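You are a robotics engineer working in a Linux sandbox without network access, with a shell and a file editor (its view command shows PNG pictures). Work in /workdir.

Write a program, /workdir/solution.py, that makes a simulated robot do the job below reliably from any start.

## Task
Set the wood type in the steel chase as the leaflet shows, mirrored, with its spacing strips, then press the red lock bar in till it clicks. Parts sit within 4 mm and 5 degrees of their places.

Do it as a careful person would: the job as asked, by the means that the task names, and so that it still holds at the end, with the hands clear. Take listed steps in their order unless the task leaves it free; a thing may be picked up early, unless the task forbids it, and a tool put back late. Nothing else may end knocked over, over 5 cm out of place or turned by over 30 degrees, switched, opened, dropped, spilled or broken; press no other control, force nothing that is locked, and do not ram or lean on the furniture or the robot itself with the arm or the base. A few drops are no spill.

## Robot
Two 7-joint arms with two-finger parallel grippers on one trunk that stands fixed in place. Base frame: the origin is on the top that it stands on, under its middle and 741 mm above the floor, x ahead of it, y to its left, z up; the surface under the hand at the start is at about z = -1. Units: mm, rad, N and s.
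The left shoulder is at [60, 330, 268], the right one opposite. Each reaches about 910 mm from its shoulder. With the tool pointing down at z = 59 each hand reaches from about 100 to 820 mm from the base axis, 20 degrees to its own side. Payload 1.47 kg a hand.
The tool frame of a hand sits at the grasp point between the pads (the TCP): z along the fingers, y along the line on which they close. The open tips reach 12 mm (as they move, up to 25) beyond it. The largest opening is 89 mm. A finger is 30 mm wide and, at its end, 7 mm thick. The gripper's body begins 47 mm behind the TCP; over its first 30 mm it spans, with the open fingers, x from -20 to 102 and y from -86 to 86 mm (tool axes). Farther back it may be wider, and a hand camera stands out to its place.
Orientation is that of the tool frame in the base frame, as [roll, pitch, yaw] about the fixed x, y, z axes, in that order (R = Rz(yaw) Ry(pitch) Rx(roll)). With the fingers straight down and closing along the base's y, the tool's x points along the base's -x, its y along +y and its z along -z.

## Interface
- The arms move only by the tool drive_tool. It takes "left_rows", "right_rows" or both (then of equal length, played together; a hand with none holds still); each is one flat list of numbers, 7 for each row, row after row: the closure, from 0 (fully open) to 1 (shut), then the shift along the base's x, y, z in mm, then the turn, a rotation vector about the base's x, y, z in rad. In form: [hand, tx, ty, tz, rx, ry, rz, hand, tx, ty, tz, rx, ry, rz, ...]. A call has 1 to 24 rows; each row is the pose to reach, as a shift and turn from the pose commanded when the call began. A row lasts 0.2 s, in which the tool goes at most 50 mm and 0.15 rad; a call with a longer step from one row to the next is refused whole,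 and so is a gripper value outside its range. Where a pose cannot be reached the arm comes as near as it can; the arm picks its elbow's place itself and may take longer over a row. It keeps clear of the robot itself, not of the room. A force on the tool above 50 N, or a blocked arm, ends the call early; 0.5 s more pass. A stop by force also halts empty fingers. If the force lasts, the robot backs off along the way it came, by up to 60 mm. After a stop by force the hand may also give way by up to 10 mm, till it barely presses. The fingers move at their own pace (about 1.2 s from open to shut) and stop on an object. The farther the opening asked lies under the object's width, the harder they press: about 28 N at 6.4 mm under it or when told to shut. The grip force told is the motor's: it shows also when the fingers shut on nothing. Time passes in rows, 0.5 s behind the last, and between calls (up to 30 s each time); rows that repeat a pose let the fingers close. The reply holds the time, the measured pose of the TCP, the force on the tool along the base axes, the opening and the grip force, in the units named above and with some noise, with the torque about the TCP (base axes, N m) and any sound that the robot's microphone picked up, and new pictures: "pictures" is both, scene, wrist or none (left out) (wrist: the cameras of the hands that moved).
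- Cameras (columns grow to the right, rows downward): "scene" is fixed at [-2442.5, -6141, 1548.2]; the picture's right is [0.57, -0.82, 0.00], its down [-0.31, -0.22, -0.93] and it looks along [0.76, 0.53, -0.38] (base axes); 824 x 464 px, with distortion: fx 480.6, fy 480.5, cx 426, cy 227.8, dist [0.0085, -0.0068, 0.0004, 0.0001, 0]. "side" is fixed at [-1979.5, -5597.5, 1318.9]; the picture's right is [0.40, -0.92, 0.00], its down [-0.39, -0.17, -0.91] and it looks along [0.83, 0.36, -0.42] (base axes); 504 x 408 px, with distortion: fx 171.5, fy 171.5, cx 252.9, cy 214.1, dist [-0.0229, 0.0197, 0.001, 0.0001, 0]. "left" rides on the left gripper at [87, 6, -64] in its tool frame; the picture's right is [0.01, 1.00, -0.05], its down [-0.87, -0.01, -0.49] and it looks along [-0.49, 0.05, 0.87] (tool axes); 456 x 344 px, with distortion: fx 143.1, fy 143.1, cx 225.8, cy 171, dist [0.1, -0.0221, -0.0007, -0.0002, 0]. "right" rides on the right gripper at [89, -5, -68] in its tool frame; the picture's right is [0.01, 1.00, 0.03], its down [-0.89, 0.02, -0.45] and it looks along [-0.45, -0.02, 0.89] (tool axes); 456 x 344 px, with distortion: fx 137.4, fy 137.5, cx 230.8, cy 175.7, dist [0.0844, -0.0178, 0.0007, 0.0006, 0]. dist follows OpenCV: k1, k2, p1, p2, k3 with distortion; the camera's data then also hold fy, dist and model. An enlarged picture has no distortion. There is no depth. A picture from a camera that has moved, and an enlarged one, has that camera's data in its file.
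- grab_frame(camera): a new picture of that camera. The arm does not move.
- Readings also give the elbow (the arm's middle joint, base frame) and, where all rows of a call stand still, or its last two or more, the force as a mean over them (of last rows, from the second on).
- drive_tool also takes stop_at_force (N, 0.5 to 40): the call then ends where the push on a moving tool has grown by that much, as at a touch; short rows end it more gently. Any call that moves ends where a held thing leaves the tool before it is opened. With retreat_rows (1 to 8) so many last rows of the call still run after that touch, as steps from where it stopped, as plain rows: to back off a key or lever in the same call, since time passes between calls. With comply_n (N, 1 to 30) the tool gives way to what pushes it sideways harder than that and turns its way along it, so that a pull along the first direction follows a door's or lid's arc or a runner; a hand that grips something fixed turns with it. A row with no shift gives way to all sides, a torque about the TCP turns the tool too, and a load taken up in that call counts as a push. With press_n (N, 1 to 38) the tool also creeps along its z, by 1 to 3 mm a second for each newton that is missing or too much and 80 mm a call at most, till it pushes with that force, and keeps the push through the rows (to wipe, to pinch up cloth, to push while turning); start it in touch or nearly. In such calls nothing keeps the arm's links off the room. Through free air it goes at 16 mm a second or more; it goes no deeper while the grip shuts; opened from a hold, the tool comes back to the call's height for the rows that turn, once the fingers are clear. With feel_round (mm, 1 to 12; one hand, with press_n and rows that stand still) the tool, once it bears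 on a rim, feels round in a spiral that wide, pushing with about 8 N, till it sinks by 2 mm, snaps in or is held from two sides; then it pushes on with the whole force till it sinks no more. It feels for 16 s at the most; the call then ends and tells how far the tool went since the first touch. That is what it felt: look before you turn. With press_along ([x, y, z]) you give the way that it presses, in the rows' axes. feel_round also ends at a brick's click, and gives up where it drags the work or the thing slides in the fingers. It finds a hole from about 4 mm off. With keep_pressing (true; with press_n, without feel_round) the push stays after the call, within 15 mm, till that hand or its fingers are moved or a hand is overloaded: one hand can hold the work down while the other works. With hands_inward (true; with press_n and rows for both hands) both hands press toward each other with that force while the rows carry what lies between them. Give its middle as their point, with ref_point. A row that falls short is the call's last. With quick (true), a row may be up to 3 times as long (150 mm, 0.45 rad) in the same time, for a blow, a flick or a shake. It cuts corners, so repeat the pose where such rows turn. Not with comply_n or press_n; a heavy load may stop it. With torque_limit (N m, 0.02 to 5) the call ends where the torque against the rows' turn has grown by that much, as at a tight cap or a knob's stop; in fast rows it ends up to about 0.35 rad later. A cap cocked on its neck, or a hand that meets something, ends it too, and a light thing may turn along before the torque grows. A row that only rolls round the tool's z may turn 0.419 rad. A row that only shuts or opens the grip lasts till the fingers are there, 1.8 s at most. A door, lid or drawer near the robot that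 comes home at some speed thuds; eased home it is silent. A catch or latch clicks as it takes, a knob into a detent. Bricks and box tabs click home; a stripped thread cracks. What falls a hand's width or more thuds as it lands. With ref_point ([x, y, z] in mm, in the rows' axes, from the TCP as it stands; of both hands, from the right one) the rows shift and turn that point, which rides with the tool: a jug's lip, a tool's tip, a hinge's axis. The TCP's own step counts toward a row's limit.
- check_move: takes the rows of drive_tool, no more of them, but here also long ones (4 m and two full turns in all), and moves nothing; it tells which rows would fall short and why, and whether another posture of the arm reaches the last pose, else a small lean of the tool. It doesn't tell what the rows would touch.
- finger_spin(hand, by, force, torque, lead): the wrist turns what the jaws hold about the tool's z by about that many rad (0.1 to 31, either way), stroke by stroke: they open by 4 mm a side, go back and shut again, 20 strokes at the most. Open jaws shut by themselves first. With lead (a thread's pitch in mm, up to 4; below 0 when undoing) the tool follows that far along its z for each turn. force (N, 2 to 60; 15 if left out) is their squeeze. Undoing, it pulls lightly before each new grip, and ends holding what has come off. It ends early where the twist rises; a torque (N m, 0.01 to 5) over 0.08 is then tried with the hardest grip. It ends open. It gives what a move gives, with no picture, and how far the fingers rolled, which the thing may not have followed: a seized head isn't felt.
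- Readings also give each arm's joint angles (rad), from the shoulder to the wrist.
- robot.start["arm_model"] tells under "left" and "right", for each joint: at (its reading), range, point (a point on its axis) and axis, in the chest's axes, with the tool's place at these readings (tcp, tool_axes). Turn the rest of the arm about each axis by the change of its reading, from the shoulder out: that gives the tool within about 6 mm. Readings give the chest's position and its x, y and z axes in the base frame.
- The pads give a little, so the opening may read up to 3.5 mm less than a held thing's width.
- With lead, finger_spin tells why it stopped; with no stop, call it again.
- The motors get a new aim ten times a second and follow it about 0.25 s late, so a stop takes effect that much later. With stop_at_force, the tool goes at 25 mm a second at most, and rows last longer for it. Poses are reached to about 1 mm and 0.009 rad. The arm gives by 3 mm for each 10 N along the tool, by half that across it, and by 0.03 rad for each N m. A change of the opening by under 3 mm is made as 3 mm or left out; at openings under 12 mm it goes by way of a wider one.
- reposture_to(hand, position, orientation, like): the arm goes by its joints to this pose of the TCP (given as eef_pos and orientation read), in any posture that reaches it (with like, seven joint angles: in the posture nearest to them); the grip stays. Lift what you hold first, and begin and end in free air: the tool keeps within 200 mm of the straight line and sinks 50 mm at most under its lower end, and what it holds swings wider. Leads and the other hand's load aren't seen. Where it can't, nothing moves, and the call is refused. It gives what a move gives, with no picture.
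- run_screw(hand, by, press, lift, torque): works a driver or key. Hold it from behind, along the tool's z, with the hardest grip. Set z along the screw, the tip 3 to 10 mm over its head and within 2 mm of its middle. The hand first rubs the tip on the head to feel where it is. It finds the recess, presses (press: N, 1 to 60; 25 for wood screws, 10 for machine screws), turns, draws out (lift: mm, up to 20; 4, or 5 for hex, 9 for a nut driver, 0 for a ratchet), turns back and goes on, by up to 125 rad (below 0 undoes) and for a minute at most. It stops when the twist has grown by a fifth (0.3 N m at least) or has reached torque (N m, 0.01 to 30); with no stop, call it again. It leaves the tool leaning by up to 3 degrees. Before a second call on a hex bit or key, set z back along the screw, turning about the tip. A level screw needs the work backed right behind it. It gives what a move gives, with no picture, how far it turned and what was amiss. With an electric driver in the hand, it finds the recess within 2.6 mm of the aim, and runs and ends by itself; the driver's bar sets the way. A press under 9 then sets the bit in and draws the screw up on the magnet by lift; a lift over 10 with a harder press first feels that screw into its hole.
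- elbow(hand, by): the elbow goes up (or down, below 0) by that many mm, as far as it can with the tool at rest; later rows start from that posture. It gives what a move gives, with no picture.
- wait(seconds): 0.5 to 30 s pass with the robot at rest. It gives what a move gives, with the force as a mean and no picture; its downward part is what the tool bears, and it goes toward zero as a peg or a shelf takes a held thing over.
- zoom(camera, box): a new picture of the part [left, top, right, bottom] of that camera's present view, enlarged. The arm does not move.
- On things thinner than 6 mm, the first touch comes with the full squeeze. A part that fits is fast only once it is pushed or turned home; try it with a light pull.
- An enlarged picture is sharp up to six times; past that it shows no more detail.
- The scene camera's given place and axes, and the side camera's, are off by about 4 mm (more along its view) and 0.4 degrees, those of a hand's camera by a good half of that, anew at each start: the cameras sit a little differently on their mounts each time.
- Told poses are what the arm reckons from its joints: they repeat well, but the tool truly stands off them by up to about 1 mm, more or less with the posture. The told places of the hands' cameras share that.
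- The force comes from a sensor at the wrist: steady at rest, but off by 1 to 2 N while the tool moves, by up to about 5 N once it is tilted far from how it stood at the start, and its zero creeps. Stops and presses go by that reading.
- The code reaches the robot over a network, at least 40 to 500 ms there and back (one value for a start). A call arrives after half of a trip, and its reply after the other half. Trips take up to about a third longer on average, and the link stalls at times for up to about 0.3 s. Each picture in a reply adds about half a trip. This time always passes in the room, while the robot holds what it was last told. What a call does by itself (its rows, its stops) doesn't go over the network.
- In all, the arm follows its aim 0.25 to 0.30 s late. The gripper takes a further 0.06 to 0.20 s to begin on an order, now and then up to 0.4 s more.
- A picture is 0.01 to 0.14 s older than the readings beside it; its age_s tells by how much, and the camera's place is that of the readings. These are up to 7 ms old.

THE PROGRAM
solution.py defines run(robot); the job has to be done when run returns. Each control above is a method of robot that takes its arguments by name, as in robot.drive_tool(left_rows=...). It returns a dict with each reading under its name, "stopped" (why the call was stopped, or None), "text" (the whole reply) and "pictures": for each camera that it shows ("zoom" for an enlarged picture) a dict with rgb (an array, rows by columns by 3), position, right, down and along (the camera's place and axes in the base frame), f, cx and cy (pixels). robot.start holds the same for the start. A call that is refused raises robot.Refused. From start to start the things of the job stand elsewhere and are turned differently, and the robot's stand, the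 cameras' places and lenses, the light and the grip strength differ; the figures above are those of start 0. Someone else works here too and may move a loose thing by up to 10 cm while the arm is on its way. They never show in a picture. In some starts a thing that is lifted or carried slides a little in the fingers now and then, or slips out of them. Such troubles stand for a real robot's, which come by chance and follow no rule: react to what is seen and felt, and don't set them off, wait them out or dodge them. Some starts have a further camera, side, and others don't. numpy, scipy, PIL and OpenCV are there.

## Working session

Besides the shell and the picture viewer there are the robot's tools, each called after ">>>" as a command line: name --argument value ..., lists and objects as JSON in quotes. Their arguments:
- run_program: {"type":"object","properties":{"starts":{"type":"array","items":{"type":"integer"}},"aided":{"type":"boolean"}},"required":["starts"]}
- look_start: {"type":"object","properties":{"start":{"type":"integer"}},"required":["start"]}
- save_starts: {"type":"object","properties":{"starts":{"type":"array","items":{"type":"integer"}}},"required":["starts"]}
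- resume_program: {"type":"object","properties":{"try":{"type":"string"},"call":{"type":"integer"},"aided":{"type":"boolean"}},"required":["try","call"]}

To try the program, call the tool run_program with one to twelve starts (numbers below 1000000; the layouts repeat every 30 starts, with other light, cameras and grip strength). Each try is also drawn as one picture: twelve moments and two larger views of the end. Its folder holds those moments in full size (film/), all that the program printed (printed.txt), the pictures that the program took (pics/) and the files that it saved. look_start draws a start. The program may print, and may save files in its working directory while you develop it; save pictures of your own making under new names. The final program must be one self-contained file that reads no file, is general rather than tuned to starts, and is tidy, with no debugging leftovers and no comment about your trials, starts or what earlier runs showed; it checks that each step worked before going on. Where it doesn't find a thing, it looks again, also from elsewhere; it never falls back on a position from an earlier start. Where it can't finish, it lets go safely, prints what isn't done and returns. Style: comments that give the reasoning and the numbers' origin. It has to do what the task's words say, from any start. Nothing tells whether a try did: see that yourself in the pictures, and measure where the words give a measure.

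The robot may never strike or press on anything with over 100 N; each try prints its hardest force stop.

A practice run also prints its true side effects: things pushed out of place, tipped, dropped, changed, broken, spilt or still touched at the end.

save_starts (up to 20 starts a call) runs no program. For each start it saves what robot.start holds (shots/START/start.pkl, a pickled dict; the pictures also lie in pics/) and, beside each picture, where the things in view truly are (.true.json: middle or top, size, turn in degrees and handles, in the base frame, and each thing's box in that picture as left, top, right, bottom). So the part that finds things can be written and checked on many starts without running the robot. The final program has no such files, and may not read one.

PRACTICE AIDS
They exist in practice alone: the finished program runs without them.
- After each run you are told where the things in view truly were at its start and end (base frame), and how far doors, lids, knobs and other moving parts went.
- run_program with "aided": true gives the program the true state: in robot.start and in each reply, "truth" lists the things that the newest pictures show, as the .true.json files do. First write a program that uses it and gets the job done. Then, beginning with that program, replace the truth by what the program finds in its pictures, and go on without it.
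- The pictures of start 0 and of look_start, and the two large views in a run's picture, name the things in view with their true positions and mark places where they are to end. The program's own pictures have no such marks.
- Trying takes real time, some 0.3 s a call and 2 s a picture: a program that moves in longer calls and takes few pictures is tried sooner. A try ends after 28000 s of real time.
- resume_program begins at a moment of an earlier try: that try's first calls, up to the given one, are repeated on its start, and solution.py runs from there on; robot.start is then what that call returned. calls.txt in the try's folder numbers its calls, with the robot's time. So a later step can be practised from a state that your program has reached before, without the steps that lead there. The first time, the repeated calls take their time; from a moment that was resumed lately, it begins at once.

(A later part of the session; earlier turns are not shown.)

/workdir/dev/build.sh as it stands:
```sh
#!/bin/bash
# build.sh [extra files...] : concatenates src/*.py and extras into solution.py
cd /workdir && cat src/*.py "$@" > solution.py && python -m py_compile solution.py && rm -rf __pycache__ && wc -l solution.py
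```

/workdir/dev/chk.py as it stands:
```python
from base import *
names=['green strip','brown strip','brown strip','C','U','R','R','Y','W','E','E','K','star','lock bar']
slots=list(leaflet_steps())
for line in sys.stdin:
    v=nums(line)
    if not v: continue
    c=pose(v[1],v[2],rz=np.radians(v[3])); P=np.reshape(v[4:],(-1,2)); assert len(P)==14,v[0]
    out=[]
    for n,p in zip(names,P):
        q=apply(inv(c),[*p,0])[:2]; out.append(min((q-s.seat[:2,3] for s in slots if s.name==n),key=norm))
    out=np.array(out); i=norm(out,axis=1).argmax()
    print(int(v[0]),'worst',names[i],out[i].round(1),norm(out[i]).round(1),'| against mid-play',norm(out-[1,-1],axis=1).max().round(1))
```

View /workdir/runs/034_start3280/film.png

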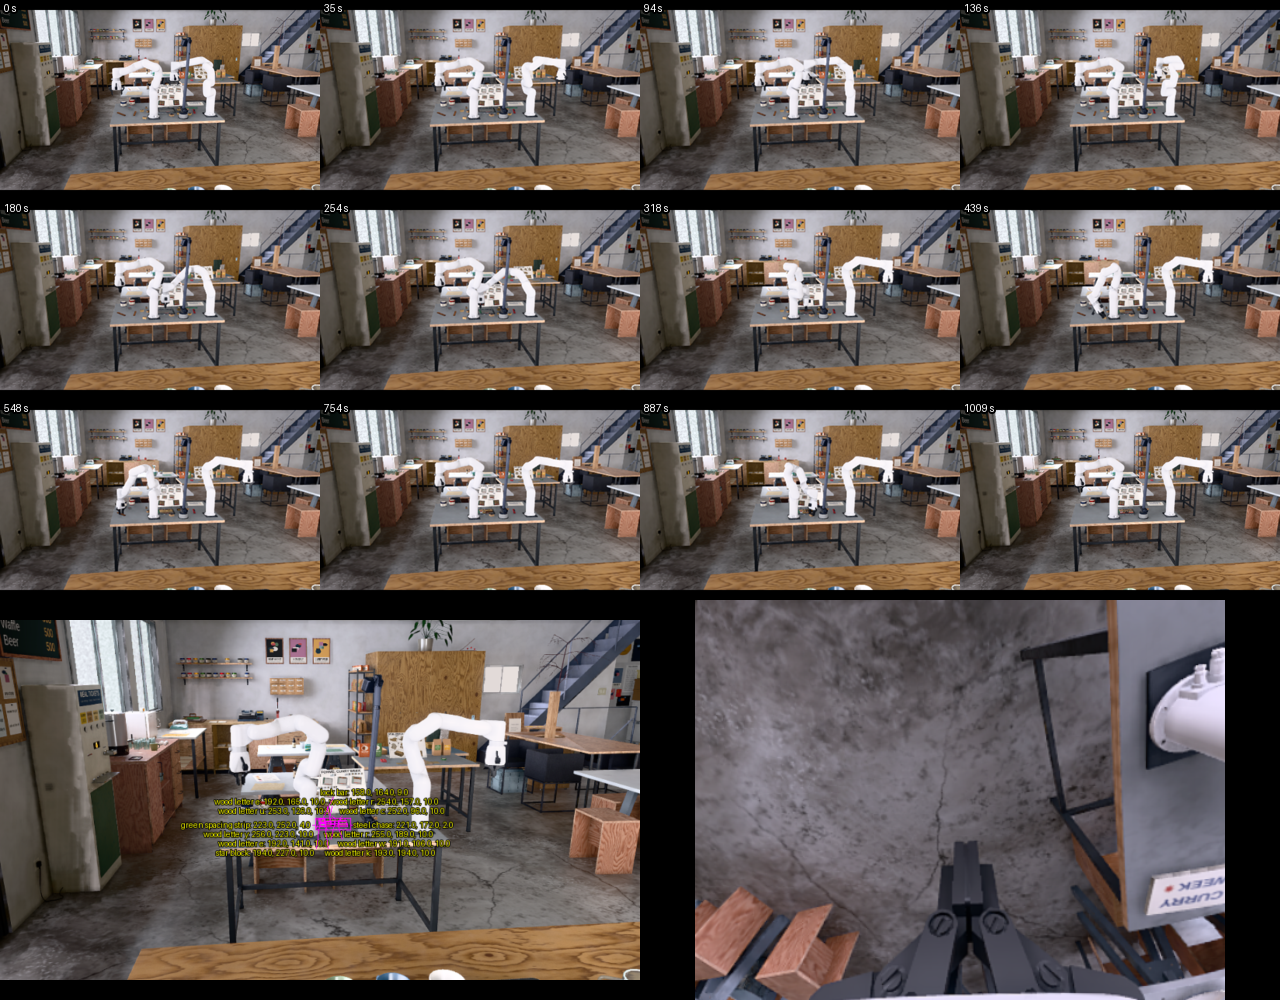

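>>> run_program --starts '[3311,3342,3373,3404,3435,3466,3497,3528,3559,3590]'

```text
start 3311: the program ran to its end; ended at 792 s after 472 calls; force stops 0; side effects: none; picture: runs/035_start3311/film.png
truly, at the start (base frame, mm): steel chase middle [288.0, 23.0, -1.0], turned -96.0 degrees; green spacing strip middle [268.0, 217.0, -3.0], turned -99.0 degrees; brown spacing strip middle [498.0, 476.0, -3.0], turned -84.0 degrees; brown spacing strip middle [421.0, -176.0, -3.0], turned -105.0 degrees; wood letter c middle [406.0, 379.0, 2.0], turned -57.0 degrees; wood letter r middle [257.0, 331.0, 2.0], turned -114.0 degrees; wood letter r middle [439.0, 59.0, 2.0], turned 43.0 degrees; wood letter y middle [441.0, -319.0, 2.0], turned -102.0 degrees; wood letter w middle [347.0, -143.0, 2.0], turned 46.0 degrees; wood letter e middle [566.0, 351.0, 2.0], turned 93.0 degrees; wood letter e middle [428.0, 305.0, 2.0], turned -100.0 degrees; wood letter k middle [286.0, -364.0, 2.0], turned -16.0 degrees; star block middle [130.0, -210.0, 2.0], turned 112.0 degrees; lock bar middle [167.0, -337.0, 1.0], turned -102.0 degrees; wood letter t middle [336.0, -271.0, 2.0], turned -121.0 degrees; wood letter a middle [225.0, -181.0, 2.0], turned -96.0 degrees
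truly, at the end (base frame, mm): steel chase middle [288.0, 23.0, -1.0], turned -96.0 degrees; green spacing strip middle [297.0, 102.0, 1.0], turned 84.0 degrees; brown spacing strip middle [290.0, 12.0, 1.0], turned 84.0 degrees; brown spacing strip middle [352.0, 5.0, 1.0], turned 84.0 degrees; wood letter c middle [314.0, -56.0, 6.0], turned -96.0 degrees; wood letter u middle [317.0, -26.0, 6.0], turned -96.0 degrees; wood letter r middle [320.0, 5.0, 6.0], turned -96.0 degrees; wood letter r middle [324.0, 36.0, 6.0], turned -96.0 degrees; wood letter y middle [328.0, 70.0, 6.0], turned -96.0 degrees; wood letter w middle [253.0, -41.0, 6.0], turned -96.0 degrees; wood letter e middle [256.0, -6.0, 6.0], turned -96.0 degrees; wood letter e middle [259.0, 18.0, 6.0], turned -96.0 degrees; wood letter k middle [262.0, 46.0, 6.0], turned -96.0 degrees; star block middle [266.0, 79.0, 6.0], turned 84.0 degrees; lock bar middle [225.0, 19.0, 5.0], turned -97.0 degrees
Trying again: the R had to be looked for.
Trying again: the left arm has no clear way.
Trying again: the left arm has no clear way.
The forme is set, and the lock bar has clicked.

start 3342: the program ran to its end; ended at 800 s after 441 calls; force stops 0; side effects: none; picture: runs/035_start3342/film.png
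truly, at the start (base frame, mm): steel chase middle [274.0, -132.0, 4.0], turned -70.0 degrees; green spacing strip middle [305.0, 372.0, 2.0], turned -162.0 degrees; brown spacing strip middle [375.0, 175.0, 2.0], turned -151.0 degrees; brown spacing strip middle [478.0, -344.0, 2.0], turned 128.0 degrees; wood letter c middle [212.0, -549.0, 8.0], turned 170.0 degrees; wood letter u middle [146.0, 166.0, 8.0], turned 39.0 degrees; wood letter r middle [344.0, 414.0, 8.0], turned 32.0 degrees; wood letter r middle [116.0, 31.0, 8.0], turned -88.0 degrees; wood letter y middle [422.0, 67.0, 8.0], turned 20.0 degrees; wood letter w middle [188.0, -403.0, 8.0], turned -173.0 degrees; wood letter e middle [310.0, 62.0, 8.0], turned -17.0 degrees; wood letter e middle [492.0, -462.0, 8.0], turned 42.0 degrees; wood letter k middle [434.0, -76.0, 8.0], turned -97.0 degrees; star block middle [191.0, 50.0, 8.0], turned -159.0 degrees; lock bar middle [407.0, -480.0, 6.0], turned -91.0 degrees; leaflet middle [622.0, 5.0, 129.0], turned -87.0 degrees
truly, at the end (base frame, mm): steel chase middle [275.0, -132.0, 4.0], turned -70.0 degrees; green spacing strip middle [248.0, -57.0, 6.0], turned 110.0 degrees; brown spacing strip middle [281.0, -141.0, 6.0], turned 110.0 degrees; brown spacing strip middle [339.0, -120.0, 6.0], turned 110.0 degrees; wood letter c middle [332.0, -192.0, 12.0], turned -70.0 degrees; wood letter u middle [322.0, -164.0, 12.0], turned -70.0 degrees; wood letter r middle [311.0, -134.0, 12.0], turned -70.0 degrees; wood letter r middle [300.0, -104.0, 12.0], turned -70.0 degrees; wood letter y middle [289.0, -72.0, 12.0], turned -70.0 degrees; wood letter w middle [270.0, -205.0, 12.0], turned -70.0 degrees; wood letter e middle [251.0, -149.0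, 12.0], turned -70.0 degrees; wood letter e middle [259.0, -172.0, 12.0], turned -70.0 degrees; wood letter k middle [241.0, -122.0, 12.0], turned -70.0 degrees; star block middle [230.0, -91.0, 12.0], turned 110.0 degrees; lock bar middle [219.0, -163.0, 11.0], turned -70.0 degrees
The forme is set, and the lock bar has clicked.

start 3373: the program ran to its end; ended at 957 s after 461 calls; force stops 0; side effects: none; picture: runs/035_start3373/film.png
truly, at the start (base frame, mm): steel chase middle [316.0, 36.0, -1.0], turned -84.0 degrees; green spacing strip middle [361.0, 208.0, -3.0], turned -83.0 degrees; brown spacing strip middle [331.0, 360.0, -3.0], turned -166.0 degrees; brown spacing strip middle [506.0, -374.0, -3.0], turned -82.0 degrees; wood letter c middle [477.0, -44.0, 3.0], turned -26.0 degrees; wood letter u middle [536.0, -263.0, 3.0], turned 30.0 degrees; wood letter r middle [468.0, 96.0, 3.0], turned 51.0 degrees; wood letter r middle [300.0, 435.0, 3.0], turned -150.0 degrees; wood letter y middle [486.0, 344.0, 3.0], turned 91.0 degrees; wood letter w middle [215.0, 459.0, 3.0], turned -131.0 degrees; wood letter e middle [265.0, 235.0, 3.0], turned 146.0 degrees; wood letter e middle [234.0, -278.0, 3.0], turned 86.0 degrees; wood letter k middle [453.0, -176.0, 3.0], turned 106.0 degrees; star block middle [167.0, 268.0, 3.0], turned 102.0 degrees; lock bar middle [228.0, -458.0, 2.0], turned 7.0 degrees; wood letter a middle [347.0, -138.0, 3.0], turned -28.0 degrees
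truly, at the end (base frame, mm): steel chase middle [316.0, 36.0, -1.0], turned -84.0 degrees; green spacing strip middle [308.0, 115.0, 1.0], turned 96.0 degrees; brown spacing strip middle [382.0, 32.0, 1.0], turned -84.0 degrees; brown spacing strip middle [320.0, 27.0, 1.0], turned -84.0 degrees; wood letter c middle [358.0, -35.0, 7.0], turned -84.0 degrees; wood letter u middle [354.0, -6.0, 7.0], turned -84.0 degrees; wood letter r middle [348.0, 57.0, 7.0], turned -84.0 degrees; wood letter r middle [351.0, 25.0, 7.0], turned -84.0 degrees; wood letter y middle [344.0, 91.0, 7.0], turned -84.0 degrees; wood letter w middle [295.0, -35.0, 7.0], turned -84.0 degrees; wood letter e middle [289.0, 25.0, 7.0], turned -84.0 degrees; wood letter e middle [291.0, 1.0, 7.0], turned -84.0 degrees; wood letter k middle [286.0, 54.0, 7.0], turned -84.0 degrees; star block middle [282.0, 86.0, 7.0], turned -84.0 degrees; lock bar middle [255.0, 19.0, 6.0], turned -83.0 degrees
Trying again: the fingers missed the brown strip.
Trying again: the brown strip had to be looked for.
Trying again: the right arm has no clear way.
The forme is set, and the lock bar has clicked.

start 3404: the program ran to its end; ended at 714 s after 425 calls; force stops 0; side effects: none; picture: runs/035_start3404/film.png
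truly, at the start (base frame, mm): steel chase middle [181.0, 37.0, 2.0], turned -1.0 degrees; green spacing strip middle [389.0, 135.0, 0.0], turned -38.0 degrees; brown spacing strip middle [267.0, 381.0, 0.0], turned -28.0 degrees; brown spacing strip middle [296.0, -324.0, 0.0], turned 179.0 degrees; wood letter c middle [427.0, -350.0, 6.0], turned 69.0 degrees; wood letter u middle [401.0, 26.0, 6.0], turned 91.0 degrees; wood letter r middle [421.0, 420.0, 6.0], turned -87.0 degrees; wood letter r middle [239.0, 173.0, 6.0], turned -25.0 degrees; wood letter y middle [132.0, 224.0, 6.0], turned -112.0 degrees; wood letter w middle [365.0, 287.0, 6.0], turned -178.0 degrees; wood letter e middle [260.0, 276.0, 6.0], turned 103.0 degrees; wood letter k middle [306.0, 576.0, 6.0], turned 97.0 degrees; star block middle [310.0, -136.0, 6.0], turned 120.0 degrees; lock bar middle [414.0, -206.0, 5.0], turned 1.0 degrees; leaflet middle [573.0, 97.0, 127.0], turned -89.0 degrees; red poster ink tin middle [614.0, 379.0, 24.0], turned -48.0 degrees
truly, at the end (base frame, mm): steel chase middle [181.0, 37.0, 2.0], turned -1.0 degrees; green spacing strip middle [101.0, 39.0, 4.0], turned -1.0 degrees; brown spacing strip middle [192.0, 102.0, 4.0], turned 179.0 degrees; brown spacing strip middle [190.0, 40.0, 4.0], turned 179.0 degrees; wood letter c middle [257.0, 69.0, 10.0], turned -1.0 degrees; wood letter u middle [227.0, 70.0, 10.0], turned -1.0 degrees; wood letter r middle [196.0, 70.0, 10.0], turned -1.0 degrees; wood letter r middle [164.0, 71.0, 10.0], turned -1.0 degrees; wood letter y middle [130.0, 72.0, 10.0], turned -1.0 degrees; wood letter w middle [246.0, 7.0, 10.0], turned -1.0 degrees; wood letter e middle [188.0, 9.0, 10.0], turned -1.0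 degrees; wood letter e middle [212.0, 8.0, 10.0], turned -1.0 degrees; wood letter k middle [159.0, 9.0, 10.0], turned -1.0 degrees; star block middle [126.0, 10.0, 10.0], turned 179.0 degrees; lock bar middle [189.0, -26.0, 9.0], turned -1.0 degrees
The forme is set, and the lock bar has clicked.

start 3435: the program ran to its end; ended at 752 s after 447 calls; force stops 0; side effects: none; picture: runs/035_start3435/film.png
truly, at the start (base frame, mm): steel chase middle [329.0, -49.0, 2.0], turned -92.0 degrees; green spacing strip middle [404.0, -441.0, 0.0], turned 167.0 degrees; brown spacing strip middle [254.0, 446.0, 0.0], turned -55.0 degrees; brown spacing strip middle [406.0, 295.0, 0.0], turned -87.0 degrees; wood letter c middle [479.0, -135.0, 6.0], turned -62.0 degrees; wood letter u middle [227.0, 161.0, 6.0], turned -124.0 degrees; wood letter r middle [456.0, 164.0, 6.0], turned 29.0 degrees; wood letter r middle [72.0, -66.0, 6.0], turned -82.0 degrees; wood letter y middle [162.0, -47.0, 6.0], turned 7.0 degrees; wood letter w middle [168.0, 217.0, 6.0], turned 174.0 degrees; wood letter e middle [138.0, 85.0, 6.0], turned -51.0 degrees; wood letter e middle [329.0, 263.0, 6.0], turned -150.0 degrees; wood letter k middle [344.0, -395.0, 6.0], turned 80.0 degrees; star block middle [388.0, 118.0, 6.0], turned 163.0 degrees; lock bar middle [186.0, -416.0, 5.0], turned -152.0 degrees; leaflet middle [648.0, 28.0, 127.0], turned -92.0 degrees
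truly, at the end (base frame, mm): steel chase middle [329.0, -49.0, 2.0], turned -92.0 degrees; green spacing strip middle [333.0, 31.0, 4.0], turned -92.0 degrees; brown spacing strip middle [331.0, -59.0, 4.0], turned 88.0 degrees; brown spacing strip middle [393.0, -62.0, 4.0], turned 88.0 degrees; wood letter c middle [360.0, -125.0, 10.0], turned -92.0 degrees; wood letter u middle [361.0, -95.0, 10.0], turned -92.0 degrees; wood letter r middle [363.0, -32.0, 10.0], turned -92.0 degrees; wood letter r middle [362.0, -64.0, 10.0], turned -92.0 degrees; wood letter y middle [365.0, 2.0, 10.0], turned -92.0 degrees; wood letter w middle [298.0, -114.0, 10.0], turned -92.0 degrees; wood letter e middle [300.0, -56.0, 10.0], turned -92.0 degrees; wood letter e middle [299.0, -80.0, 10.0], turned -92.0 degrees; wood letter k middle [302.0, -27.0, 10.0], turned -92.0 degrees; star block middle [303.0, 6.0, 10.0], turned -92.0 degrees; lock bar middle [266.0, -56.0, 9.0], turned -93.0 degrees
Trying again: the right arm has no clear way.
Trying again: the right arm has no clear way.
Trying again: the right arm has no clear way.
The forme is set, and the lock bar has clicked.

start 3466: the program ran to its end; ended at 854 s after 502 calls; force stops 0; side effects: none; picture: runs/035_start3466/film.png
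truly, at the start (base frame, mm): steel chase middle [282.0, -99.0, 0.0], turned -107.0 degrees; green spacing strip middle [330.0, -601.0, -2.0], turned 62.0 degrees; brown spacing strip middle [336.0, 188.0, -2.0], turned -128.0 degrees; brown spacing strip middle [193.0, 241.0, -2.0], turned 1.0 degrees; wood letter u middle [289.0, -432.0, 4.0], turned -35.0 degrees; wood letter r middle [442.0, -82.0, 4.0], turned 93.0 degrees; wood letter r middle [453.0, 128.0, 4.0], turned -172.0 degrees; wood letter y middle [371.0, 308.0, 4.0], turned -70.0 degrees; wood letter w middle [513.0, 178.0, 4.0], turned 150.0 degrees; wood letter e middle [399.0, -422.0, 4.0], turned 36.0 degrees; star block middle [457.0, 342.0, 4.0], turned -161.0 degrees; lock bar middle [90.0, -443.0, 3.0], turned -15.0 degrees; leaflet middle [603.0, -175.0, 125.0], turned -99.0 degrees; wood letter t middle [299.0, -295.0, 4.0], turned -45.0 degrees; wood letter a middle [228.0, -241.0, 4.0], turned -130.0 degrees; red poster ink tin middle [656.0, 264.0, 22.0], turned -92.0 degrees
truly, at the end (base frame, mm): steel chase middle [282.0, -98.0, 0.0], turned -107.0 degrees; green spacing strip middle [306.0, -22.0, 2.0], turned -107.0 degrees; brown spacing strip middle [340.0, -128.0, 2.0], turned 73.0 degrees; brown spacing strip middle [282.0, -108.0, 2.0], turned 73.0 degrees; wood letter c middle [292.0, -180.0, 8.0], turned -107.0 degrees; wood letter u middle [300.0, -152.0, 8.0], turned -107.0 degrees; wood letter r middle [319.0, -92.0, 8.0], turned -107.0 degrees; wood letter r middle [310.0, -122.0, 8.0], turned -107.0 degrees; wood letter y middle [329.0, -59.0, 8.0], turned -107.0 degrees; wood letter w middle [235.0, -153.0, 8.0], turned -108.0 degrees; wood letter e middle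 [245.0, -121.0, 8.0], turned -107.0 degrees; wood letter e middle [252.0, -98.0, 8.0], turned -107.0 degrees; wood letter k middle [261.0, -70.0, 8.0], turned -107.0 degrees; star block middle [271.0, -39.0, 8.0], turned -107.0 degrees; lock bar middle [219.0, -89.0, 7.0], turned -108.0 degrees
Trying again: the green strip had to be looked for.
Trying again: the right arm has no clear way.
Trying again: the left arm has no clear way.
Trying again: the left arm has no clear way.
Trying again: the W slipped out of the fingers.
Trying again: the lock bar slipped out of the fingers.
The forme is set, and the lock bar has clicked.

start 3497: the program ran to its end; ended at 888 s after 491 calls; force stops 0; side effects: none; picture: runs/035_start3497/film.png
truly, at the start (base frame, mm): steel chase middle [309.0, 5.0, -2.0], turned 168.0 degrees; green spacing strip middle [390.0, -195.0, -4.0], turned -17.0 degrees; brown spacing strip middle [450.0, 303.0, -4.0], turned 6.0 degrees; brown spacing strip middle [346.0, 202.0, -4.0], turned -35.0 degrees; wood letter c middle [338.0, 411.0, 2.0], turned -139.0 degrees; wood letter u middle [253.0, 424.0, 2.0], turned -81.0 degrees; wood letter r middle [319.0, -148.0, 2.0], turned -179.0 degrees; wood letter r middle [481.0, 105.0, 2.0], turned -123.0 degrees; wood letter y middle [496.0, 202.0, 2.0], turned 53.0 degrees; wood letter w middle [239.0, 307.0, 2.0], turned 136.0 degrees; wood letter e middle [102.0, 32.0, 2.0], turned 175.0 degrees; wood letter e middle [316.0, 321.0, 2.0], turned 102.0 degrees; wood letter k middle [133.0, -115.0, 2.0], turned 103.0 degrees; star block middle [378.0, -318.0, 2.0], turned -126.0 degrees; lock bar middle [248.0, -347.0, 1.0], turned -22.0 degrees; leaflet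 middle [619.0, -25.0, 123.0], turned -97.0 degrees
truly, at the end (base frame, mm): steel chase middle [309.0, 5.0, -2.0], turned 168.0 degrees; green spacing strip middle [387.0, -11.0, 0.0], turned 168.0 degrees; brown spacing strip middle [299.0, 4.0, 0.0], turned -12.0 degrees; brown spacing strip middle [286.0, -56.0, 0.0], turned 168.0 degrees; wood letter c middle [229.0, -13.0, 6.0], turned 168.0 degrees; wood letter u middle [258.0, -19.0, 6.0], turned 168.0 degrees; wood letter r middle [319.0, -32.0, 6.0], turned 168.0 degrees; wood letter r middle [288.0, -25.0, 6.0], turned 168.0 degrees; wood letter y middle [353.0, -39.0, 6.0], turned 168.0 degrees; wood letter w middle [250.0, 46.0, 6.0], turned 168.0 degrees; wood letter e middle [307.0, 34.0, 6.0], turned 168.0 degrees; wood letter e middle [283.0, 39.0, 6.0], turned 168.0 degrees; wood letter k middle [335.0, 28.0, 6.0], turned 168.0 degrees; star block middle [367.0, 22.0, 6.0], turned -12.0 degrees; lock bar middle [312.0, 68.0, 5.0], turned 168.0 degrees
Trying again: the brown strip slipped out of the fingers.
Trying again: the right arm has no clear way.
Trying again: the right arm has no clear way.
Trying again: the left arm has no clear way.
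Trying again: the left arm has no clear way.
Trying again: the left arm has no clear way.
The forme is set, and the lock bar has clicked.

start 3528: the program ran to its end; ended at 833 s after 527 calls; force stops 0; side effects: none; picture: runs/035_start3528/film.png
truly, at the start (base frame, mm): steel chase middle [352.0, 122.0, 8.0], turned -92.0 degrees; green spacing strip middle [430.0, 321.0, 6.0], turned -32.0 degrees; brown spacing strip middle [255.0, 382.0, 6.0], turned -102.0 degrees; brown spacing strip middle [478.0, -103.0, 6.0], turned 64.0 degrees; wood letter c middle [355.0, 331.0, 11.0], turned 49.0 degrees; wood letter r middle [444.0, -238.0, 11.0], turned 173.0 degrees; wood letter y middle [441.0, 466.0, 11.0], turned 11.0 degrees; wood letter w middle [503.0, 107.0, 11.0], turned 40.0 degrees; wood letter k middle [285.0, -138.0, 11.0], turned 99.0 degrees; lock bar middle [306.0, -346.0, 10.0], turned 70.0 degrees; leaflet middle [661.0, 105.0, 132.0], turned -95.0 degrees; wood letter t middle [384.0, -175.0, 11.0], turned -77.0 degrees; proof pad middle [579.0, -358.0, 6.0], turned -43.0 degrees; wood letter a middle [278.0, -42.0, 11.0], turned -78.0 degrees
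truly, at the end (base frame, mm): steel chase middle [352.0, 122.0, 8.0], turned -92.0 degrees; green spacing strip middle [355.0, 202.0, 10.0], turned -92.0 degrees; brown spacing strip middle [354.0, 112.0, 10.0], turned 88.0 degrees; brown spacing strip middle [416.0, 110.0, 10.0], turned 88.0 degrees; wood letter c middle [383.0, 45.0, 15.0], turned -92.0 degrees; wood letter u middle [384.0, 75.0, 15.0], turned -92.0 degrees; wood letter r middle [386.0, 139.0, 15.0], turned -92.0 degrees; wood letter r middle [385.0, 107.0, 15.0], turned -92.0 degrees; wood letter y middle [388.0, 173.0, 15.0], turned -92.0 degrees; wood letter w middle [321.0, 56.0, 15.0], turned -92.0 degrees; wood letter e middle [323.0, 115.0, 15.0], turned -92.0 degrees; wood letter e middle [323.0, 91.0, 15.0], turned -92.0 degrees; wood letter k middle [324.0, 144.0, 15.0], turned -92.0 degrees; star block middle [326.0, 177.0, 15.0], turned 88.0 degrees; lock bar middle [289.0, 114.0, 14.0], turned -92.0 degrees
Trying again: the brown strip slipped out of the fingers.
Trying again: the star slipped out of the fingers.
Trying again: the left arm has no clear way.
The forme is set, and the lock bar has clicked.

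start 3559: the program ran to its end; ended at 689 s after 411 calls; force stops 0; side effects: none; picture: runs/035_start3559/film.png
truly, at the start (base frame, mm): steel chase middle [326.0, 95.0, 6.0], turned -102.0 degrees; green spacing strip middle [491.0, 586.0, 4.0], turned 116.0 degrees; brown spacing strip middle [446.0, 472.0, 4.0], turned 151.0 degrees; brown spacing strip middle [455.0, -177.0, 4.0], turned 155.0 degrees; wood letter c middle [375.0, -80.0, 9.0], turned -54.0 degrees; wood letter u middle [360.0, 616.0, 9.0], turned -41.0 degrees; wood letter r middle [544.0, 396.0, 9.0], turned -37.0 degrees; wood letter r middle [151.0, -182.0, 9.0], turned -119.0 degrees; wood letter y middle [319.0, -263.0, 9.0], turned -172.0 degrees; wood letter w middle [440.0, 383.0, 9.0], turned -136.0 degrees; wood letter e middle [88.0, 103.0, 9.0], turned 171.0 degrees; wood letter e middle [408.0, 261.0, 9.0], turned -71.0 degrees; wood letter k middle [369.0, 369.0, 9.0], turned -102.0 degrees; star block middle [216.0, 269.0, 9.0], turned -102.0 degrees; lock bar middle [379.0, -399.0, 8.0], turned -92.0 degrees; leaflet middle [636.0, 106.0, 130.0], turned -98.0 degrees
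truly, at the end (base frame, mm): steel chase middle [326.0, 95.0, 6.0], turned -102.0 degrees; green spacing strip middle [343.0, 174.0, 8.0], turned -102.0 degrees; brown spacing strip middle [327.0, 85.0, 8.0], turned -102.0 degrees; brown spacing strip middle [387.0, 72.0, 8.0], turned 78.0 degrees; wood letter c middle [343.0, 14.0, 13.0], turned -102.0 degrees; wood letter u middle [350.0, 43.0, 13.0], turned -102.0 degrees; wood letter r middle [356.0, 74.0, 13.0], turned -102.0 degrees; wood letter r middle [363.0, 106.0, 13.0], turned -102.0 degrees; wood letter y middle [370.0, 139.0, 13.0], turned -102.0 degrees; wood letter w middle [285.0, 37.0, 13.0], turned -102.0 degrees; wood letter e middle [292.0, 70.0, 13.0], turned -102.0 degrees; wood letter e middle [297.0, 93.0, 13.0], turned -102.0 degrees; wood letter k middle [303.0, 122.0, 13.0], turned -102.0 degrees; star block middle [310.0, 154.0, 13.0], turned 78.0 degrees; lock bar middle [263.0, 99.0, 12.0], turned -102.0 degrees
The forme is set, and the lock bar has clicked.

start 3590: the program ran to its end; ended at 1897 s after 954 calls; force stops 1, the hardest at 50 N; side effects: none; picture: runs/035_start3590/film.png
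truly, at the start (base frame, mm): steel chase middle [262.0, 230.0, 4.0], turned 19.0 degrees; green spacing strip middle [-17.0, 544.0, 2.0], turned 35.0 degrees; brown spacing strip middle [243.0, 749.0, 2.0], turned -128.0 degrees; brown spacing strip middle [437.0, 20.0, 2.0], turned 131.0 degrees; wood letter c middle [98.0, 423.0, 8.0], turned 102.0 degrees; wood letter u middle [280.0, 395.0, 8.0], turned 66.0 degrees; wood letter r middle [137.0, 567.0, 8.0], turned -112.0 degrees; wood letter r middle [86.0, 79.0, 8.0], turned -172.0 degrees; wood letter y middle [180.0, 2.0, 8.0], turned -159.0 degrees; wood letter w middle [307.0, 77.0, 8.0], turned -69.0 degrees; wood letter e middle [286.0, 509.0, 8.0], turned 90.0 degrees; wood letter e middle [231.0, -105.0, 8.0], turned 115.0 degrees; wood letter k middle [403.0, 555.0, 8.0], turned -117.0 degrees; star block middle [223.0, 493.0, 8.0], turned 101.0 degrees; lock bar middle [412.0, -171.0, 7.0], turned -69.0 degrees; wood letter t middle [343.0, -7.0, 8.0], turned -68.0 degrees
truly, at the end (base frame, mm): steel chase middle [262.0, 230.0, 4.0], turned 19.0 degrees; green spacing strip middle [186.0, 204.0, 6.0], turned -161.0 degrees; brown spacing strip middle [271.0, 236.0, 6.0], turned 19.0 degrees; brown spacing strip middle [250.0, 294.0, 6.0], turned -161.0 degrees; wood letter c middle [322.0, 287.0, 12.0], turned 19.0 degrees; wood letter u middle [294.0, 277.0, 12.0], turned 19.0 degrees; wood letter r middle [264.0, 267.0, 12.0], turned 19.0 degrees; wood letter r middle [234.0, 256.0, 12.0], turned 19.0 degrees; wood letter y middle [202.0, 245.0, 12.0], turned 19.0 degrees; wood letter w middle [335.0, 226.0, 12.0], turned 19.0 degrees; wood letter e middle [279.0, 206.0, 12.0], turned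 19.0 degrees; wood letter e middle [302.0, 214.0, 12.0], turned 19.0 degrees; wood letter k middle [252.0, 197.0, 12.0], turned 19.0 degrees; star block middle [220.0, 186.0, 12.0], turned -161.0 degrees; lock bar middle [292.0, 174.0, 11.0], turned 19.0 degrees
Trying again: the green strip slipped out of the fingers.
Trying again: the green strip had to be looked for.
Trying again: the right arm has no clear way.
Trying again: the right arm has no clear way.
Trying again: the right arm has no clear way.
Trying again: the right arm has no clear way.
Trying again: the Y slid in the fingers.
Trying again: the Y slid in the fingers.
Trying again: the Y slid in the fingers.
Trying again: the Y slid in the fingers.
Trying again: the Y slipped out of the fingers.
Trying again: the Y slipped out of the fingers.
Trying again: the Y had to be looked for.
Trying again: the Y slid in the fingers.
Trying again: the Y slid in the fingers.
Trying again: the Y slid in the fingers.
Trying again: the Y slid in the fingers.
Trying again: the Y slid in the fingers.
Trying again: the Y slid in the fingers.
Trying again: the Y slid in the fingers.
Trying again: the Y had to be looked for.
Trying again: the Y had to be looked for.
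Trying again: the U slipped out of the fingers.
Trying again: the star slipped out of the fingers.
Trying again: the W slipped out of the fingers.
The forme is set, and the lock bar has clicked.
```

```bash
cd /workdir/dev && python chk.py <<'E'
3311 288 23 -96 297 102 290 12 352 5 314 -56 317 -26 320 5 324 36 328 70 253 -41 256 -6 259 18 262 46 266 79 225 19
3342 275 -132 -70 248 -57 281 -141 339 -120 332 -192 322 -164 311 -134 300 -104 289 -72 270 -205 251 -149 259 -172 241 -122 230 -91 219 -163
3373 316 36 -84 308 115 382 32 320 27 358 -35 354 -6 348 57 351 25 344 91 295 -35 289 25 291 1 286 54 282 86 255 19
3404 181 37 -1 101 39 192 102 190 40 257 69 227 70 196 70 164 71 130 72 246 7 188 9 212 8 159 9 126 10 189 -26
3435 329 -49 -92 333 31 331 -59 393 -62 360 -125 361 -95 363 -32 362 -64 365 2 298 -114 300 -56 299 -80 302 -27 303 6 266 -56
3466 282 -98 -107 306 -22 340 -128 282 -108 292 -180 300 -152 319 -92 310 -122 329 -59 235 -153 245 -121 252 -98 261 -70 271 -39 219 -89
3497 309 5 168 387 -11 299 4 286 -56 229 -13 258 -19 319 -32 288 -25 353 -39 250 46 307 34 283 39 335 28 367 22 312 68
3528 352 122 -92 355 202 354 112 416 110 383 45 384 75 386 139 385 107 388 173 321 56 323 115 323 91 324 144 326 177 289 114
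3559 326 95 -102 343 174 327 85 387 72 343 14 350 43 356 74 363 106 370 139 285 37 292 70 297 93 303 122 310 154 263 99
3590 262 230 19 186 204 271 236 250 294 322 287 294 277 264 267 234 256 202 245 335 226 279 206 302 214 252 197 220 186 292 174
E
cd ..; dev/build.sh dev/spy.py; grep -n -i "stop\|force" runs/035_start3590/calls.txt | head -5
```

```text
3311 worst C [1.8 0.1] 1.9 | against mid-play 1.9
3342 worst lock bar [-0.  -2.2] 2.2 | against mid-play 1.6
3373 worst W [ 2.4 -0.3] 2.4 | against mid-play 1.9
3404 worst lock bar [-0.9 -1.9] 2.1 | against mid-play 2.4
3435 worst lock bar [-0.8 -1.7] 1.9 | against mid-play 2.5
3466 worst brown strip [ 1.7 -0.8] 1.9 | against mid-play 1.9
3497 worst lock bar [ 0.2 -1.2] 1.3 | against mid-play 1.8
3528 worst C [ 1.9 -0.3] 1.9 | against mid-play 1.7
3559 worst C [ 1.7 -0.5] 1.8 | against mid-play 2.2
3590 worst W [1.7 0.5] 1.8 | against mid-play 1.8
1997 solution.py
```

>>> run_program --starts '[3590,110,111,172]' --aided true

```text
start 3590: the program ran to its end; ended at 1453 s after 720 calls; force stops 0; side effects: none; picture: runs/036_start3590/film.png
truly, at the start (base frame, mm): steel chase middle [262.0, 230.0, 4.0], turned 19.0 degrees; green spacing strip middle [-17.0, 544.0, 2.0], turned 35.0 degrees; brown spacing strip middle [243.0, 749.0, 2.0], turned -128.0 degrees; brown spacing strip middle [437.0, 20.0, 2.0], turned 131.0 degrees; wood letter c middle [98.0, 423.0, 8.0], turned 102.0 degrees; wood letter u middle [280.0, 395.0, 8.0], turned 66.0 degrees; wood letter r middle [137.0, 567.0, 8.0], turned -112.0 degrees; wood letter r middle [86.0, 79.0, 8.0], turned -172.0 degrees; wood letter y middle [180.0, 2.0, 8.0], turned -159.0 degrees; wood letter w middle [307.0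, 77.0, 8.0], turned -69.0 degrees; wood letter e middle [286.0, 509.0, 8.0], turned 90.0 degrees; wood letter e middle [231.0, -105.0, 8.0], turned 115.0 degrees; wood letter k middle [403.0, 555.0, 8.0], turned -117.0 degrees; star block middle [223.0, 493.0, 8.0], turned 101.0 degrees; lock bar middle [412.0, -171.0, 7.0], turned -69.0 degrees; wood letter t middle [343.0, -7.0, 8.0], turned -68.0 degrees
truly, at the end (base frame, mm): steel chase middle [262.0, 230.0, 4.0], turned 19.0 degrees; green spacing strip middle [186.0, 204.0, 6.0], turned 19.0 degrees; brown spacing strip middle [271.0, 236.0, 6.0], turned 19.0 degrees; brown spacing strip middle [250.0, 295.0, 6.0], turned 19.0 degrees; wood letter c middle [323.0, 287.0, 12.0], turned 19.0 degrees; wood letter u middle [294.0, 277.0, 12.0], turned 19.0 degrees; wood letter r middle [264.0, 267.0, 12.0], turned 19.0 degrees; wood letter r middle [234.0, 256.0, 12.0], turned 19.0 degrees; wood letter y middle [202.0, 245.0, 12.0], turned 19.0 degrees; wood letter w middle [335.0, 226.0, 12.0], turned 19.0 degrees; wood letter e middle [279.0, 206.0, 12.0], turned 19.0 degrees; wood letter e middle [302.0, 214.0, 12.0], turned 19.0 degrees; wood letter k middle [252.0, 197.0, 12.0], turned 19.0 degrees; star block middle [220.0, 186.0, 12.0], turned 19.0 degrees; lock bar middle [292.0, 174.0, 11.0], turned 19.0 degrees
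The forme is set, and the lock bar has clicked.
R: brown strip slipped. right arm has no clear way.x2 Y slipped. right arm has no clear way.x2 Y sought. Y slid in fingers. star slipped. W slipped. lock bar slipped.
set 14 real 1680 cpu 73

start 110: the program ran to its end; ended at 986 s after 585 calls; force stops 1, the hardest at 50 N; side effects: none; picture: runs/036_start110/film.png
truly, at the start (base frame, mm): steel chase middle [262.0, 230.0, 5.0], turned 19.0 degrees; green spacing strip middle [-17.0, 544.0, 3.0], turned 35.0 degrees; brown spacing strip middle [243.0, 749.0, 3.0], turned -128.0 degrees; brown spacing strip middle [437.0, 20.0, 3.0], turned 131.0 degrees; wood letter c middle [98.0, 423.0, 9.0], turned 102.0 degrees; wood letter u middle [280.0, 395.0, 9.0], turned 66.0 degrees; wood letter r middle [137.0, 567.0, 9.0], turned -112.0 degrees; wood letter r middle [86.0, 79.0, 9.0], turned -172.0 degrees; wood letter y middle [180.0, 2.0, 9.0], turned -159.0 degrees; wood letter w middle [307.0, 77.0, 9.0], turned -69.0 degrees; wood letter e middle [286.0, 509.0, 9.0], turned 90.0 degrees; wood letter e middle [231.0, -105.0, 9.0], turned 115.0 degrees; wood letter k middle [403.0, 555.0, 9.0], turned -117.0 degrees; star block middle [223.0, 493.0, 9.0], turned 101.0 degrees; lock bar middle [412.0, -171.0, 8.0], turned -69.0 degrees; wood letter t middle [343.0, -7.0, 9.0], turned -68.0 degrees
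truly, at the end (base frame, mm): steel chase middle [262.0, 230.0, 5.0], turned 19.0 degrees; green spacing strip middle [186.0, 204.0, 7.0], turned 19.0 degrees; brown spacing strip middle [270.0, 236.0, 7.0], turned 19.0 degrees; brown spacing strip middle [250.0, 295.0, 7.0], turned 19.0 degrees; wood letter c middle [323.0, 287.0, 13.0], turned 19.0 degrees; wood letter u middle [294.0, 277.0, 13.0], turned 19.0 degrees; wood letter r middle [265.0, 267.0, 13.0], turned 19.0 degrees; wood letter r middle [234.0, 256.0, 13.0], turned 19.0 degrees; wood letter y middle [202.0, 245.0, 13.0], turned 19.0 degrees; wood letter w middle [335.0, 225.0, 13.0], turned 19.0 degrees; wood letter e middle [279.0, 206.0, 13.0], turned 19.0 degrees; wood letter e middle [302.0, 214.0, 13.0], turned 19.0 degrees; wood letter k middle [252.0, 196.0, 13.0], turned 19.0 degrees; star block middle [220.0, 186.0, 13.0], turned 19.0 degrees; lock bar middle [292.0, 174.0, 12.0], turned 19.0 degrees
The forme is set, and the lock bar has clicked.
R: right arm has no clear way.x4
set 14 real 1213 cpu 58

start 111: the program ran to its end; ended at 950 s after 574 calls; force stops 0; side effects: none; picture: runs/036_start111/film.png
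truly, at the start (base frame, mm): steel chase middle [238.0, 219.0, 1.0], turned -170.0 degrees; green spacing strip middle [84.0, 490.0, -1.0], turned 22.0 degrees; brown spacing strip middle [236.0, -125.0, -1.0], turned -1.0 degrees; brown spacing strip middle [210.0, 669.0, -1.0], turned 45.0 degrees; wood letter c middle [184.0, 419.0, 4.0], turned -137.0 degrees; wood letter u middle [370.0, 86.0, 4.0], turned 31.0 degrees; wood letter r middle [-19.0, 737.0, 4.0], turned 180.0 degrees; wood letter r middle [310.0, 381.0, 4.0], turned -32.0 degrees; wood letter y middle [49.0, 658.0, 4.0], turned 57.0 degrees; wood letter w middle [510.0, -197.0, 4.0], turned -64.0 degrees; wood letter e middle [444.0, 2.0, 4.0], turned -154.0 degrees; wood letter e middle [72.0, 147.0, 4.0], turned 153.0 degrees; wood letter k middle [354.0, 501.0, 4.0], turned 23.0 degrees; star block middle [240.0, 477.0, 4.0], turned 119.0 degrees; lock bar middle [361.0, -161.0, 3.0], turned 31.0 degrees; wood letter t middle [330.0, 32.0, 4.0], turned -127.0 degrees
truly, at the end (base frame, mm): steel chase middle [238.0, 219.0, 1.0], turned -170.0 degrees; green spacing strip middle [317.0, 232.0, 3.0], turned -170.0 degrees; brown spacing strip middle [238.0, 153.0, 3.0], turned -170.0 degrees; brown spacing strip middle [229.0, 215.0, 3.0], turned 10.0 degrees; wood letter c middle [170.0, 173.0, 8.0], turned -170.0 degrees; wood letter u middle [199.0, 178.0, 8.0], turned -170.0 degrees; wood letter r middle [229.0, 183.0, 8.0], turned -170.0 degrees; wood letter r middle [261.0, 189.0, 8.0], turned -170.0 degrees; wood letter y middle [295.0, 194.0, 8.0], turned -170.0 degrees; wood letter w middle [168.0, 236.0, 8.0], turned -170.0 degrees; wood letter e middle [201.0, 242.0,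 8.0], turned -170.0 degrees; wood letter e middle [225.0, 246.0, 8.0], turned -170.0 degrees; wood letter k middle [254.0, 250.0, 8.0], turned -171.0 degrees; star block middle [286.0, 256.0, 8.0], turned -170.0 degrees; lock bar middle [218.0, 279.0, 7.0], turned -171.0 degrees
The forme is set, and the lock bar has clicked.
R: right arm has no clear way.x3
set 14 real 1164 cpu 54

start 172: the program ran to its end; ended at 1497 s after 838 calls; force stops 0; side effects: none; picture: runs/036_start172/film.png
truly, at the start (base frame, mm): steel chase middle [231.0, -188.0, 8.0], turned -83.0 degrees; green spacing strip middle [313.0, -399.0, 6.0], turned -156.0 degrees; brown spacing strip middle [326.0, 47.0, 6.0], turned 92.0 degrees; brown spacing strip middle [235.0, 267.0, 6.0], turned 109.0 degrees; wood letter c middle [114.0, -488.0, 12.0], turned -94.0 degrees; wood letter u middle [62.0, -561.0, 12.0], turned 73.0 degrees; wood letter r middle [41.0, -90.0, 12.0], turned -72.0 degrees; wood letter r middle [-73.0, 65.0, 12.0], turned -169.0 degrees; wood letter y middle [71.0, -194.0, 12.0], turned -29.0 degrees; wood letter w middle [108.0, 125.0, 12.0], turned 42.0 degrees; wood letter e middle [220.0, 112.0, 12.0], turned -145.0 degrees; wood letter e middle [138.0, 20.0, 12.0], turned -129.0 degrees; wood letter k middle [83.0, -412.0, 12.0], turned 111.0 degrees; star block middle [201.0, -38.0, 12.0], turned 162.0 degrees; lock bar middle [361.0, -679.0, 10.0], turned 36.0 degrees; leaflet middle [501.0, -146.0, 133.0], turned -83.0 degrees
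truly, at the end (base frame, mm): steel chase middle [231.0, -188.0, 8.0], turned -83.0 degrees; green spacing strip middle [222.0, -109.0, 10.0], turned -83.0 degrees; brown spacing strip middle [297.0, -191.0, 10.0], turned -83.0 degrees; brown spacing strip middle [235.0, -197.0, 10.0], turned -83.0 degrees; wood letter c middle [274.0, -259.0, 16.0], turned -83.0 degrees; wood letter u middle [270.0, -229.0, 16.0], turned -83.0 degrees; wood letter r middle [263.0, -167.0, 16.0], turned -83.0 degrees; wood letter r middle [267.0, -198.0, 16.0], turned -83.0 degrees; wood letter y middle [259.0, -133.0, 16.0], turned -83.0 degrees; wood letter w middle [261.0, -337.0, 22.0], turned 11.0 degrees; wood letter e middle [207.0, -228.0, 16.0], turned -82.0 degrees; wood letter e middle [204.0, -200.0, 16.0], turned -83.0 degrees; wood letter k middle [200.0, -171.0, 16.0], turned -83.0 degrees; star block middle [197.0, -138.0, 16.0], turned 97.0 degrees; lock bar middle [361.0, -679.0, 10.0], turned 36.0 degrees
CRASH and_balls(arm.gap + 12)
                    ~~~~~~~~~~~~~~~~^^^^^^
  File "solution.py", line 1571, in free_places
    points = np.array([apply(place, part.balls()[:, :3]) for place in places])
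                                    ^^^^^^^^^^
AttributeError: 'NoneType' object has no attribute 'balls'

R: E sought. W slipped. left arm has no clear way.x2 W caught on something. left arm has no clear way. W caught on something.x2 E sought. W caught on something. W slipped. W caught on something.
set 12 real 1805 cpu 76
```

```bash
cd /workdir; grep -A28 Traceback runs/036_start172/log.txt | grep "File" | cut -c1-90; grep -h "pick \|set_in\|set_aside\|TROUBLE\|MISFIT\|REVIEW\|push_home\|inspected\|grip " runs/036_start172/log.txt | awk '/pick K/{p=1} p' | sed 's/  */ /g; s/score.*err/err/' | cut -c1-150 | head -90
```

```text
  File "solution.py", line 1993, in run
  File "solution.py", line 1888, in run
  File "solution.py", line 1864, in work
  File "solution.py", line 1789, in fill
  File "solution.py", line 1838, in insist
  File "solution.py", line 1763, in advance
  File "solution.py", line 1932, in new
  File "solution.py", line 1693, in set_in
  File "solution.py", line 1932, in new
  File "solution.py", line 1932, in new
[434 813] pick K
[434 813] grip right tilt 0.6 width 42.0 gap 55.0 [0 0 6]
[447 840] set_aside right
[453 852] pick K
[453 852] grip left tilt 0.0 width 42 gap 55 [ 0. 0. 13.5]
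[467 880] set_in left K
[478 896] sight l K [ 201.38 -170.61 3.78] [ 0. 0. -1451.] err [ 0.38 0.39 -0.72] -0.1deg tilt 0 MISFIT [ 0.45 -0.19 0.01 -0.02 0.24]
[478 896] pick E
[478 896] grip left tilt 0.0 width 42 gap 55 [ 4.5 0. 13.5]
[488 913] set_in left E
[499 929] sight l E [ 204.67 -199.58 3.98] [ 0. 0. -1454.] err [ 0.67 0.42 -0.52] -0.3deg tilt 0 MISFIT [ 0.54 -0.29 0.17 -0.2 0.27]
[499 929] pick E
[499 929] grip left tilt 0.0 width 42 gap 55 [ 4.5 0. 13.5]
[512 945] inspected E False [312.38 123.48 -0.26] [ -0. -0. -2537.] lean 0.00 err [ 0.38 0.48 -0.29] -0.4deg tilt 0
[521 958] inspected E True [312.26 123.47 -0.26] [ -0. -0. -2534.] lean 0.01 err [ 0.26 0.47 -0.09] -0.2deg tilt 0
[521 958] TROUBLE sight the E had to be looked for
[521 958] TROUBLE pick the E had to be looked for
[521 958] pick E
[521 958] grip left tilt 0.0 width 42 gap 55 [ 4.5 0. 13.5]
[527 972] set_in left E
[536 986] sight l E [ 207.62 -223.36 3.94] [ 0. 0. -1453.] err [ 0.62 0.64 -0.56] -0.2deg tilt 0 MISFIT [ 0.79 -0.22 0.09 -0.14 0.32]
[536 986] pick W
[536 986] grip right tilt 0.0 width 42.0 gap 55.0 [0 0 6]
[555 1023] set_aside right
[560 1032] pick W
[560 1032] grip left tilt 0.0 width 42 gap 55 [ 0. 0. 13.5]
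[574 1061] set_in left W
[575 1063] TROUBLE set_in the W slipped out of the fingers
[586 1075] inspected W True [133.63 34.83 -0.26] [ 0. 0. 599.] lean 0.01 err [0.63 0.83 0.1 ] 0.3deg tilt 0
[586 1075] pick W
[586 1075] grip left tilt 0.0 width 42 gap 55 [ 0. 0. 13.5]
[595 1098] set_in left W
[600 1104] TROUBLE set_in the left arm has no clear way
[600 1104] set_in left W
[612 1116] TROUBLE set_in the left arm has no clear way
[612 1116] set_aside left
[617 1126] pick W
[617 1126] grip right tilt 0.8 width 42 gap 55 [ 9. 0. 13.5]
[632 1157] set_in right W
[638 1168] TROUBLE set_in the W caught on something
[638 1168] set_in right W
[643 1176] set_aside right
[663 1204] sight r E [ 206.75 -227.98 4.36] [ -0. -0. -1444.] err [-0.25 0.02 -0.14] -0.8deg tilt 0 MISFIT [ 4.89 -0.54 0.31 0.72 0.18]
[663 1204] push_home E
[677 1229] TROUBLE push_home the left arm has no clear way
[680 1231] sight l E [ 207.46 -228.23 3.79] [ -0. 0. -1437.] err [ 0.47 -0.23 -0.71] -0.3deg tilt 0 MISFIT [ 4.9 -1.16 -0.21 0.7 0.24]
[680 1231] push_home E
[691 1253] sight l E [ 206.51 -223.06 4.14] [ 0. 0. -1451.] err [ 0.51 0.94 -0.36] -0.1deg tilt 0 MISFIT [ 0.15 -0.85 -0.01 0.04 0.16]
[691 1253] REVIEWED g-0.4+0.7 b+0.4-0.3 Y+0.6-0.2 R+0.4-0.2 R+0.4-0.2 U+0.5-0.4 C+0.8-0.2 b-0.7-0.2 s+0.4-0.0 K+0.4-0.1 E+0.4-0.3 E+0.1-0.8
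[691 1253] TROUBLE set_in the W caught on something
[691 1253] pick W
[691 1253] grip right tilt 0.8 width 42 gap 55 [ 9. 0. 13.5]
[705 1283] set_in right W
[714 1297] TROUBLE set_in the W caught on something
[714 1297] set_in right W
[719 1306] set_aside right
[739 1333] sight r E [ 204.63 -227.27 3.63] [ -0. -0. -1603.] err [-3.38 -3.26 -6.87] -9.9deg tilt 19 MISFIT [ 3.87 -2.23 0.09 -8.46 0.17]
[739 1333] push_home E
[758 1362] inspected E True [ 210.9 -222.89 11.05] [ 267. -219. -1439.] lean 0.32 err [-0.63 0.55 0.98] -0.1deg tilt 18
[758 1362] TROUBLE sight the E had to be looked for
[761 1366] sight r E [ 211.13 -223.01 10.74] [ 268. -219. -1436.] err [-0.41 0.41 0.67] 0.1deg tilt 18 MISFIT [ 0.29 4.23 6.99 0.52 18.12]
[761 1366] pick E
[761 1366] grip right tilt 0.8 width 42 gap 55 [ 9. 0. 13.5]
[765 1374] sight r E [ 211.33 -222.77 10.66] [ 268. -221. -1447.] err [-0.21 0.69 0.58] -0.6deg tilt 18 MISFIT [ 0.08 4.45 6.91 -0.09 18.13]
[769 1384] set_in right E
[779 1396] sight r E [ 206.72 -223.64 4.23] [ -0. 0. -1459.] err [-0.27 0.37 -0.27] -0.6deg tilt 0 MISFIT [ 0.69 -0.12 0.07 -0.24 0.16]
[779 1396] REVIEWED g-0.4+0.7 b+0.4-0.3 Y+0.5+0.1 R+0.4+0.1 R+0.4-0.0 U+0.5-0.3 C+0.9-0.2 b-0.7-0.2 s+0.3-0.1 K+0.3-0.3 E+0.6-0.3 E+0.7-0.1
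[779 1396] TROUBLE set_in the W caught on something
[779 1396] pick W
[779 1396] grip right tilt 0.8 width 42 gap 55 [ 9. 0. 13.5]
[789 1414] set_in right W
[793 1420] TROUBLE set_in the W slipped out of the fingers
[803 1432] inspected W True [ 281.14 -225.16 27.9 ] [ -13. -2. -1519.] lean 0.01 err [ 0.21 -0.05 0.4 ] -0.0deg tilt 0
[803 1432] pick W
[803 1432] grip right tilt 0.8 width 42 gap 55 [ 9. 0. 13.5]
[807 1442] sight r W [ 281.61 -224.58 27.69] [ -12. -2. -1544.] err [0.69 0.53 0.18] -1.5deg tilt 0 MISFIT [-23.67 74.11 23.67 -5.1 0.48]
[811 1451] set_in right W
[816 1460] TROUBLE set_in the W caught on something
[816 1460] set_in right W
[821 1467] set_aside right
[836 1490] set_aside right 
 self.set_in(arm, slot)
 File "solution.py", line 1693, in set_in
 self.set_aside(self.holder())
 File "solution.py", line 1621, in set_aside
 return self.set_aside(arm, False)
 File "solution.py", line 1597, in set_aside
```

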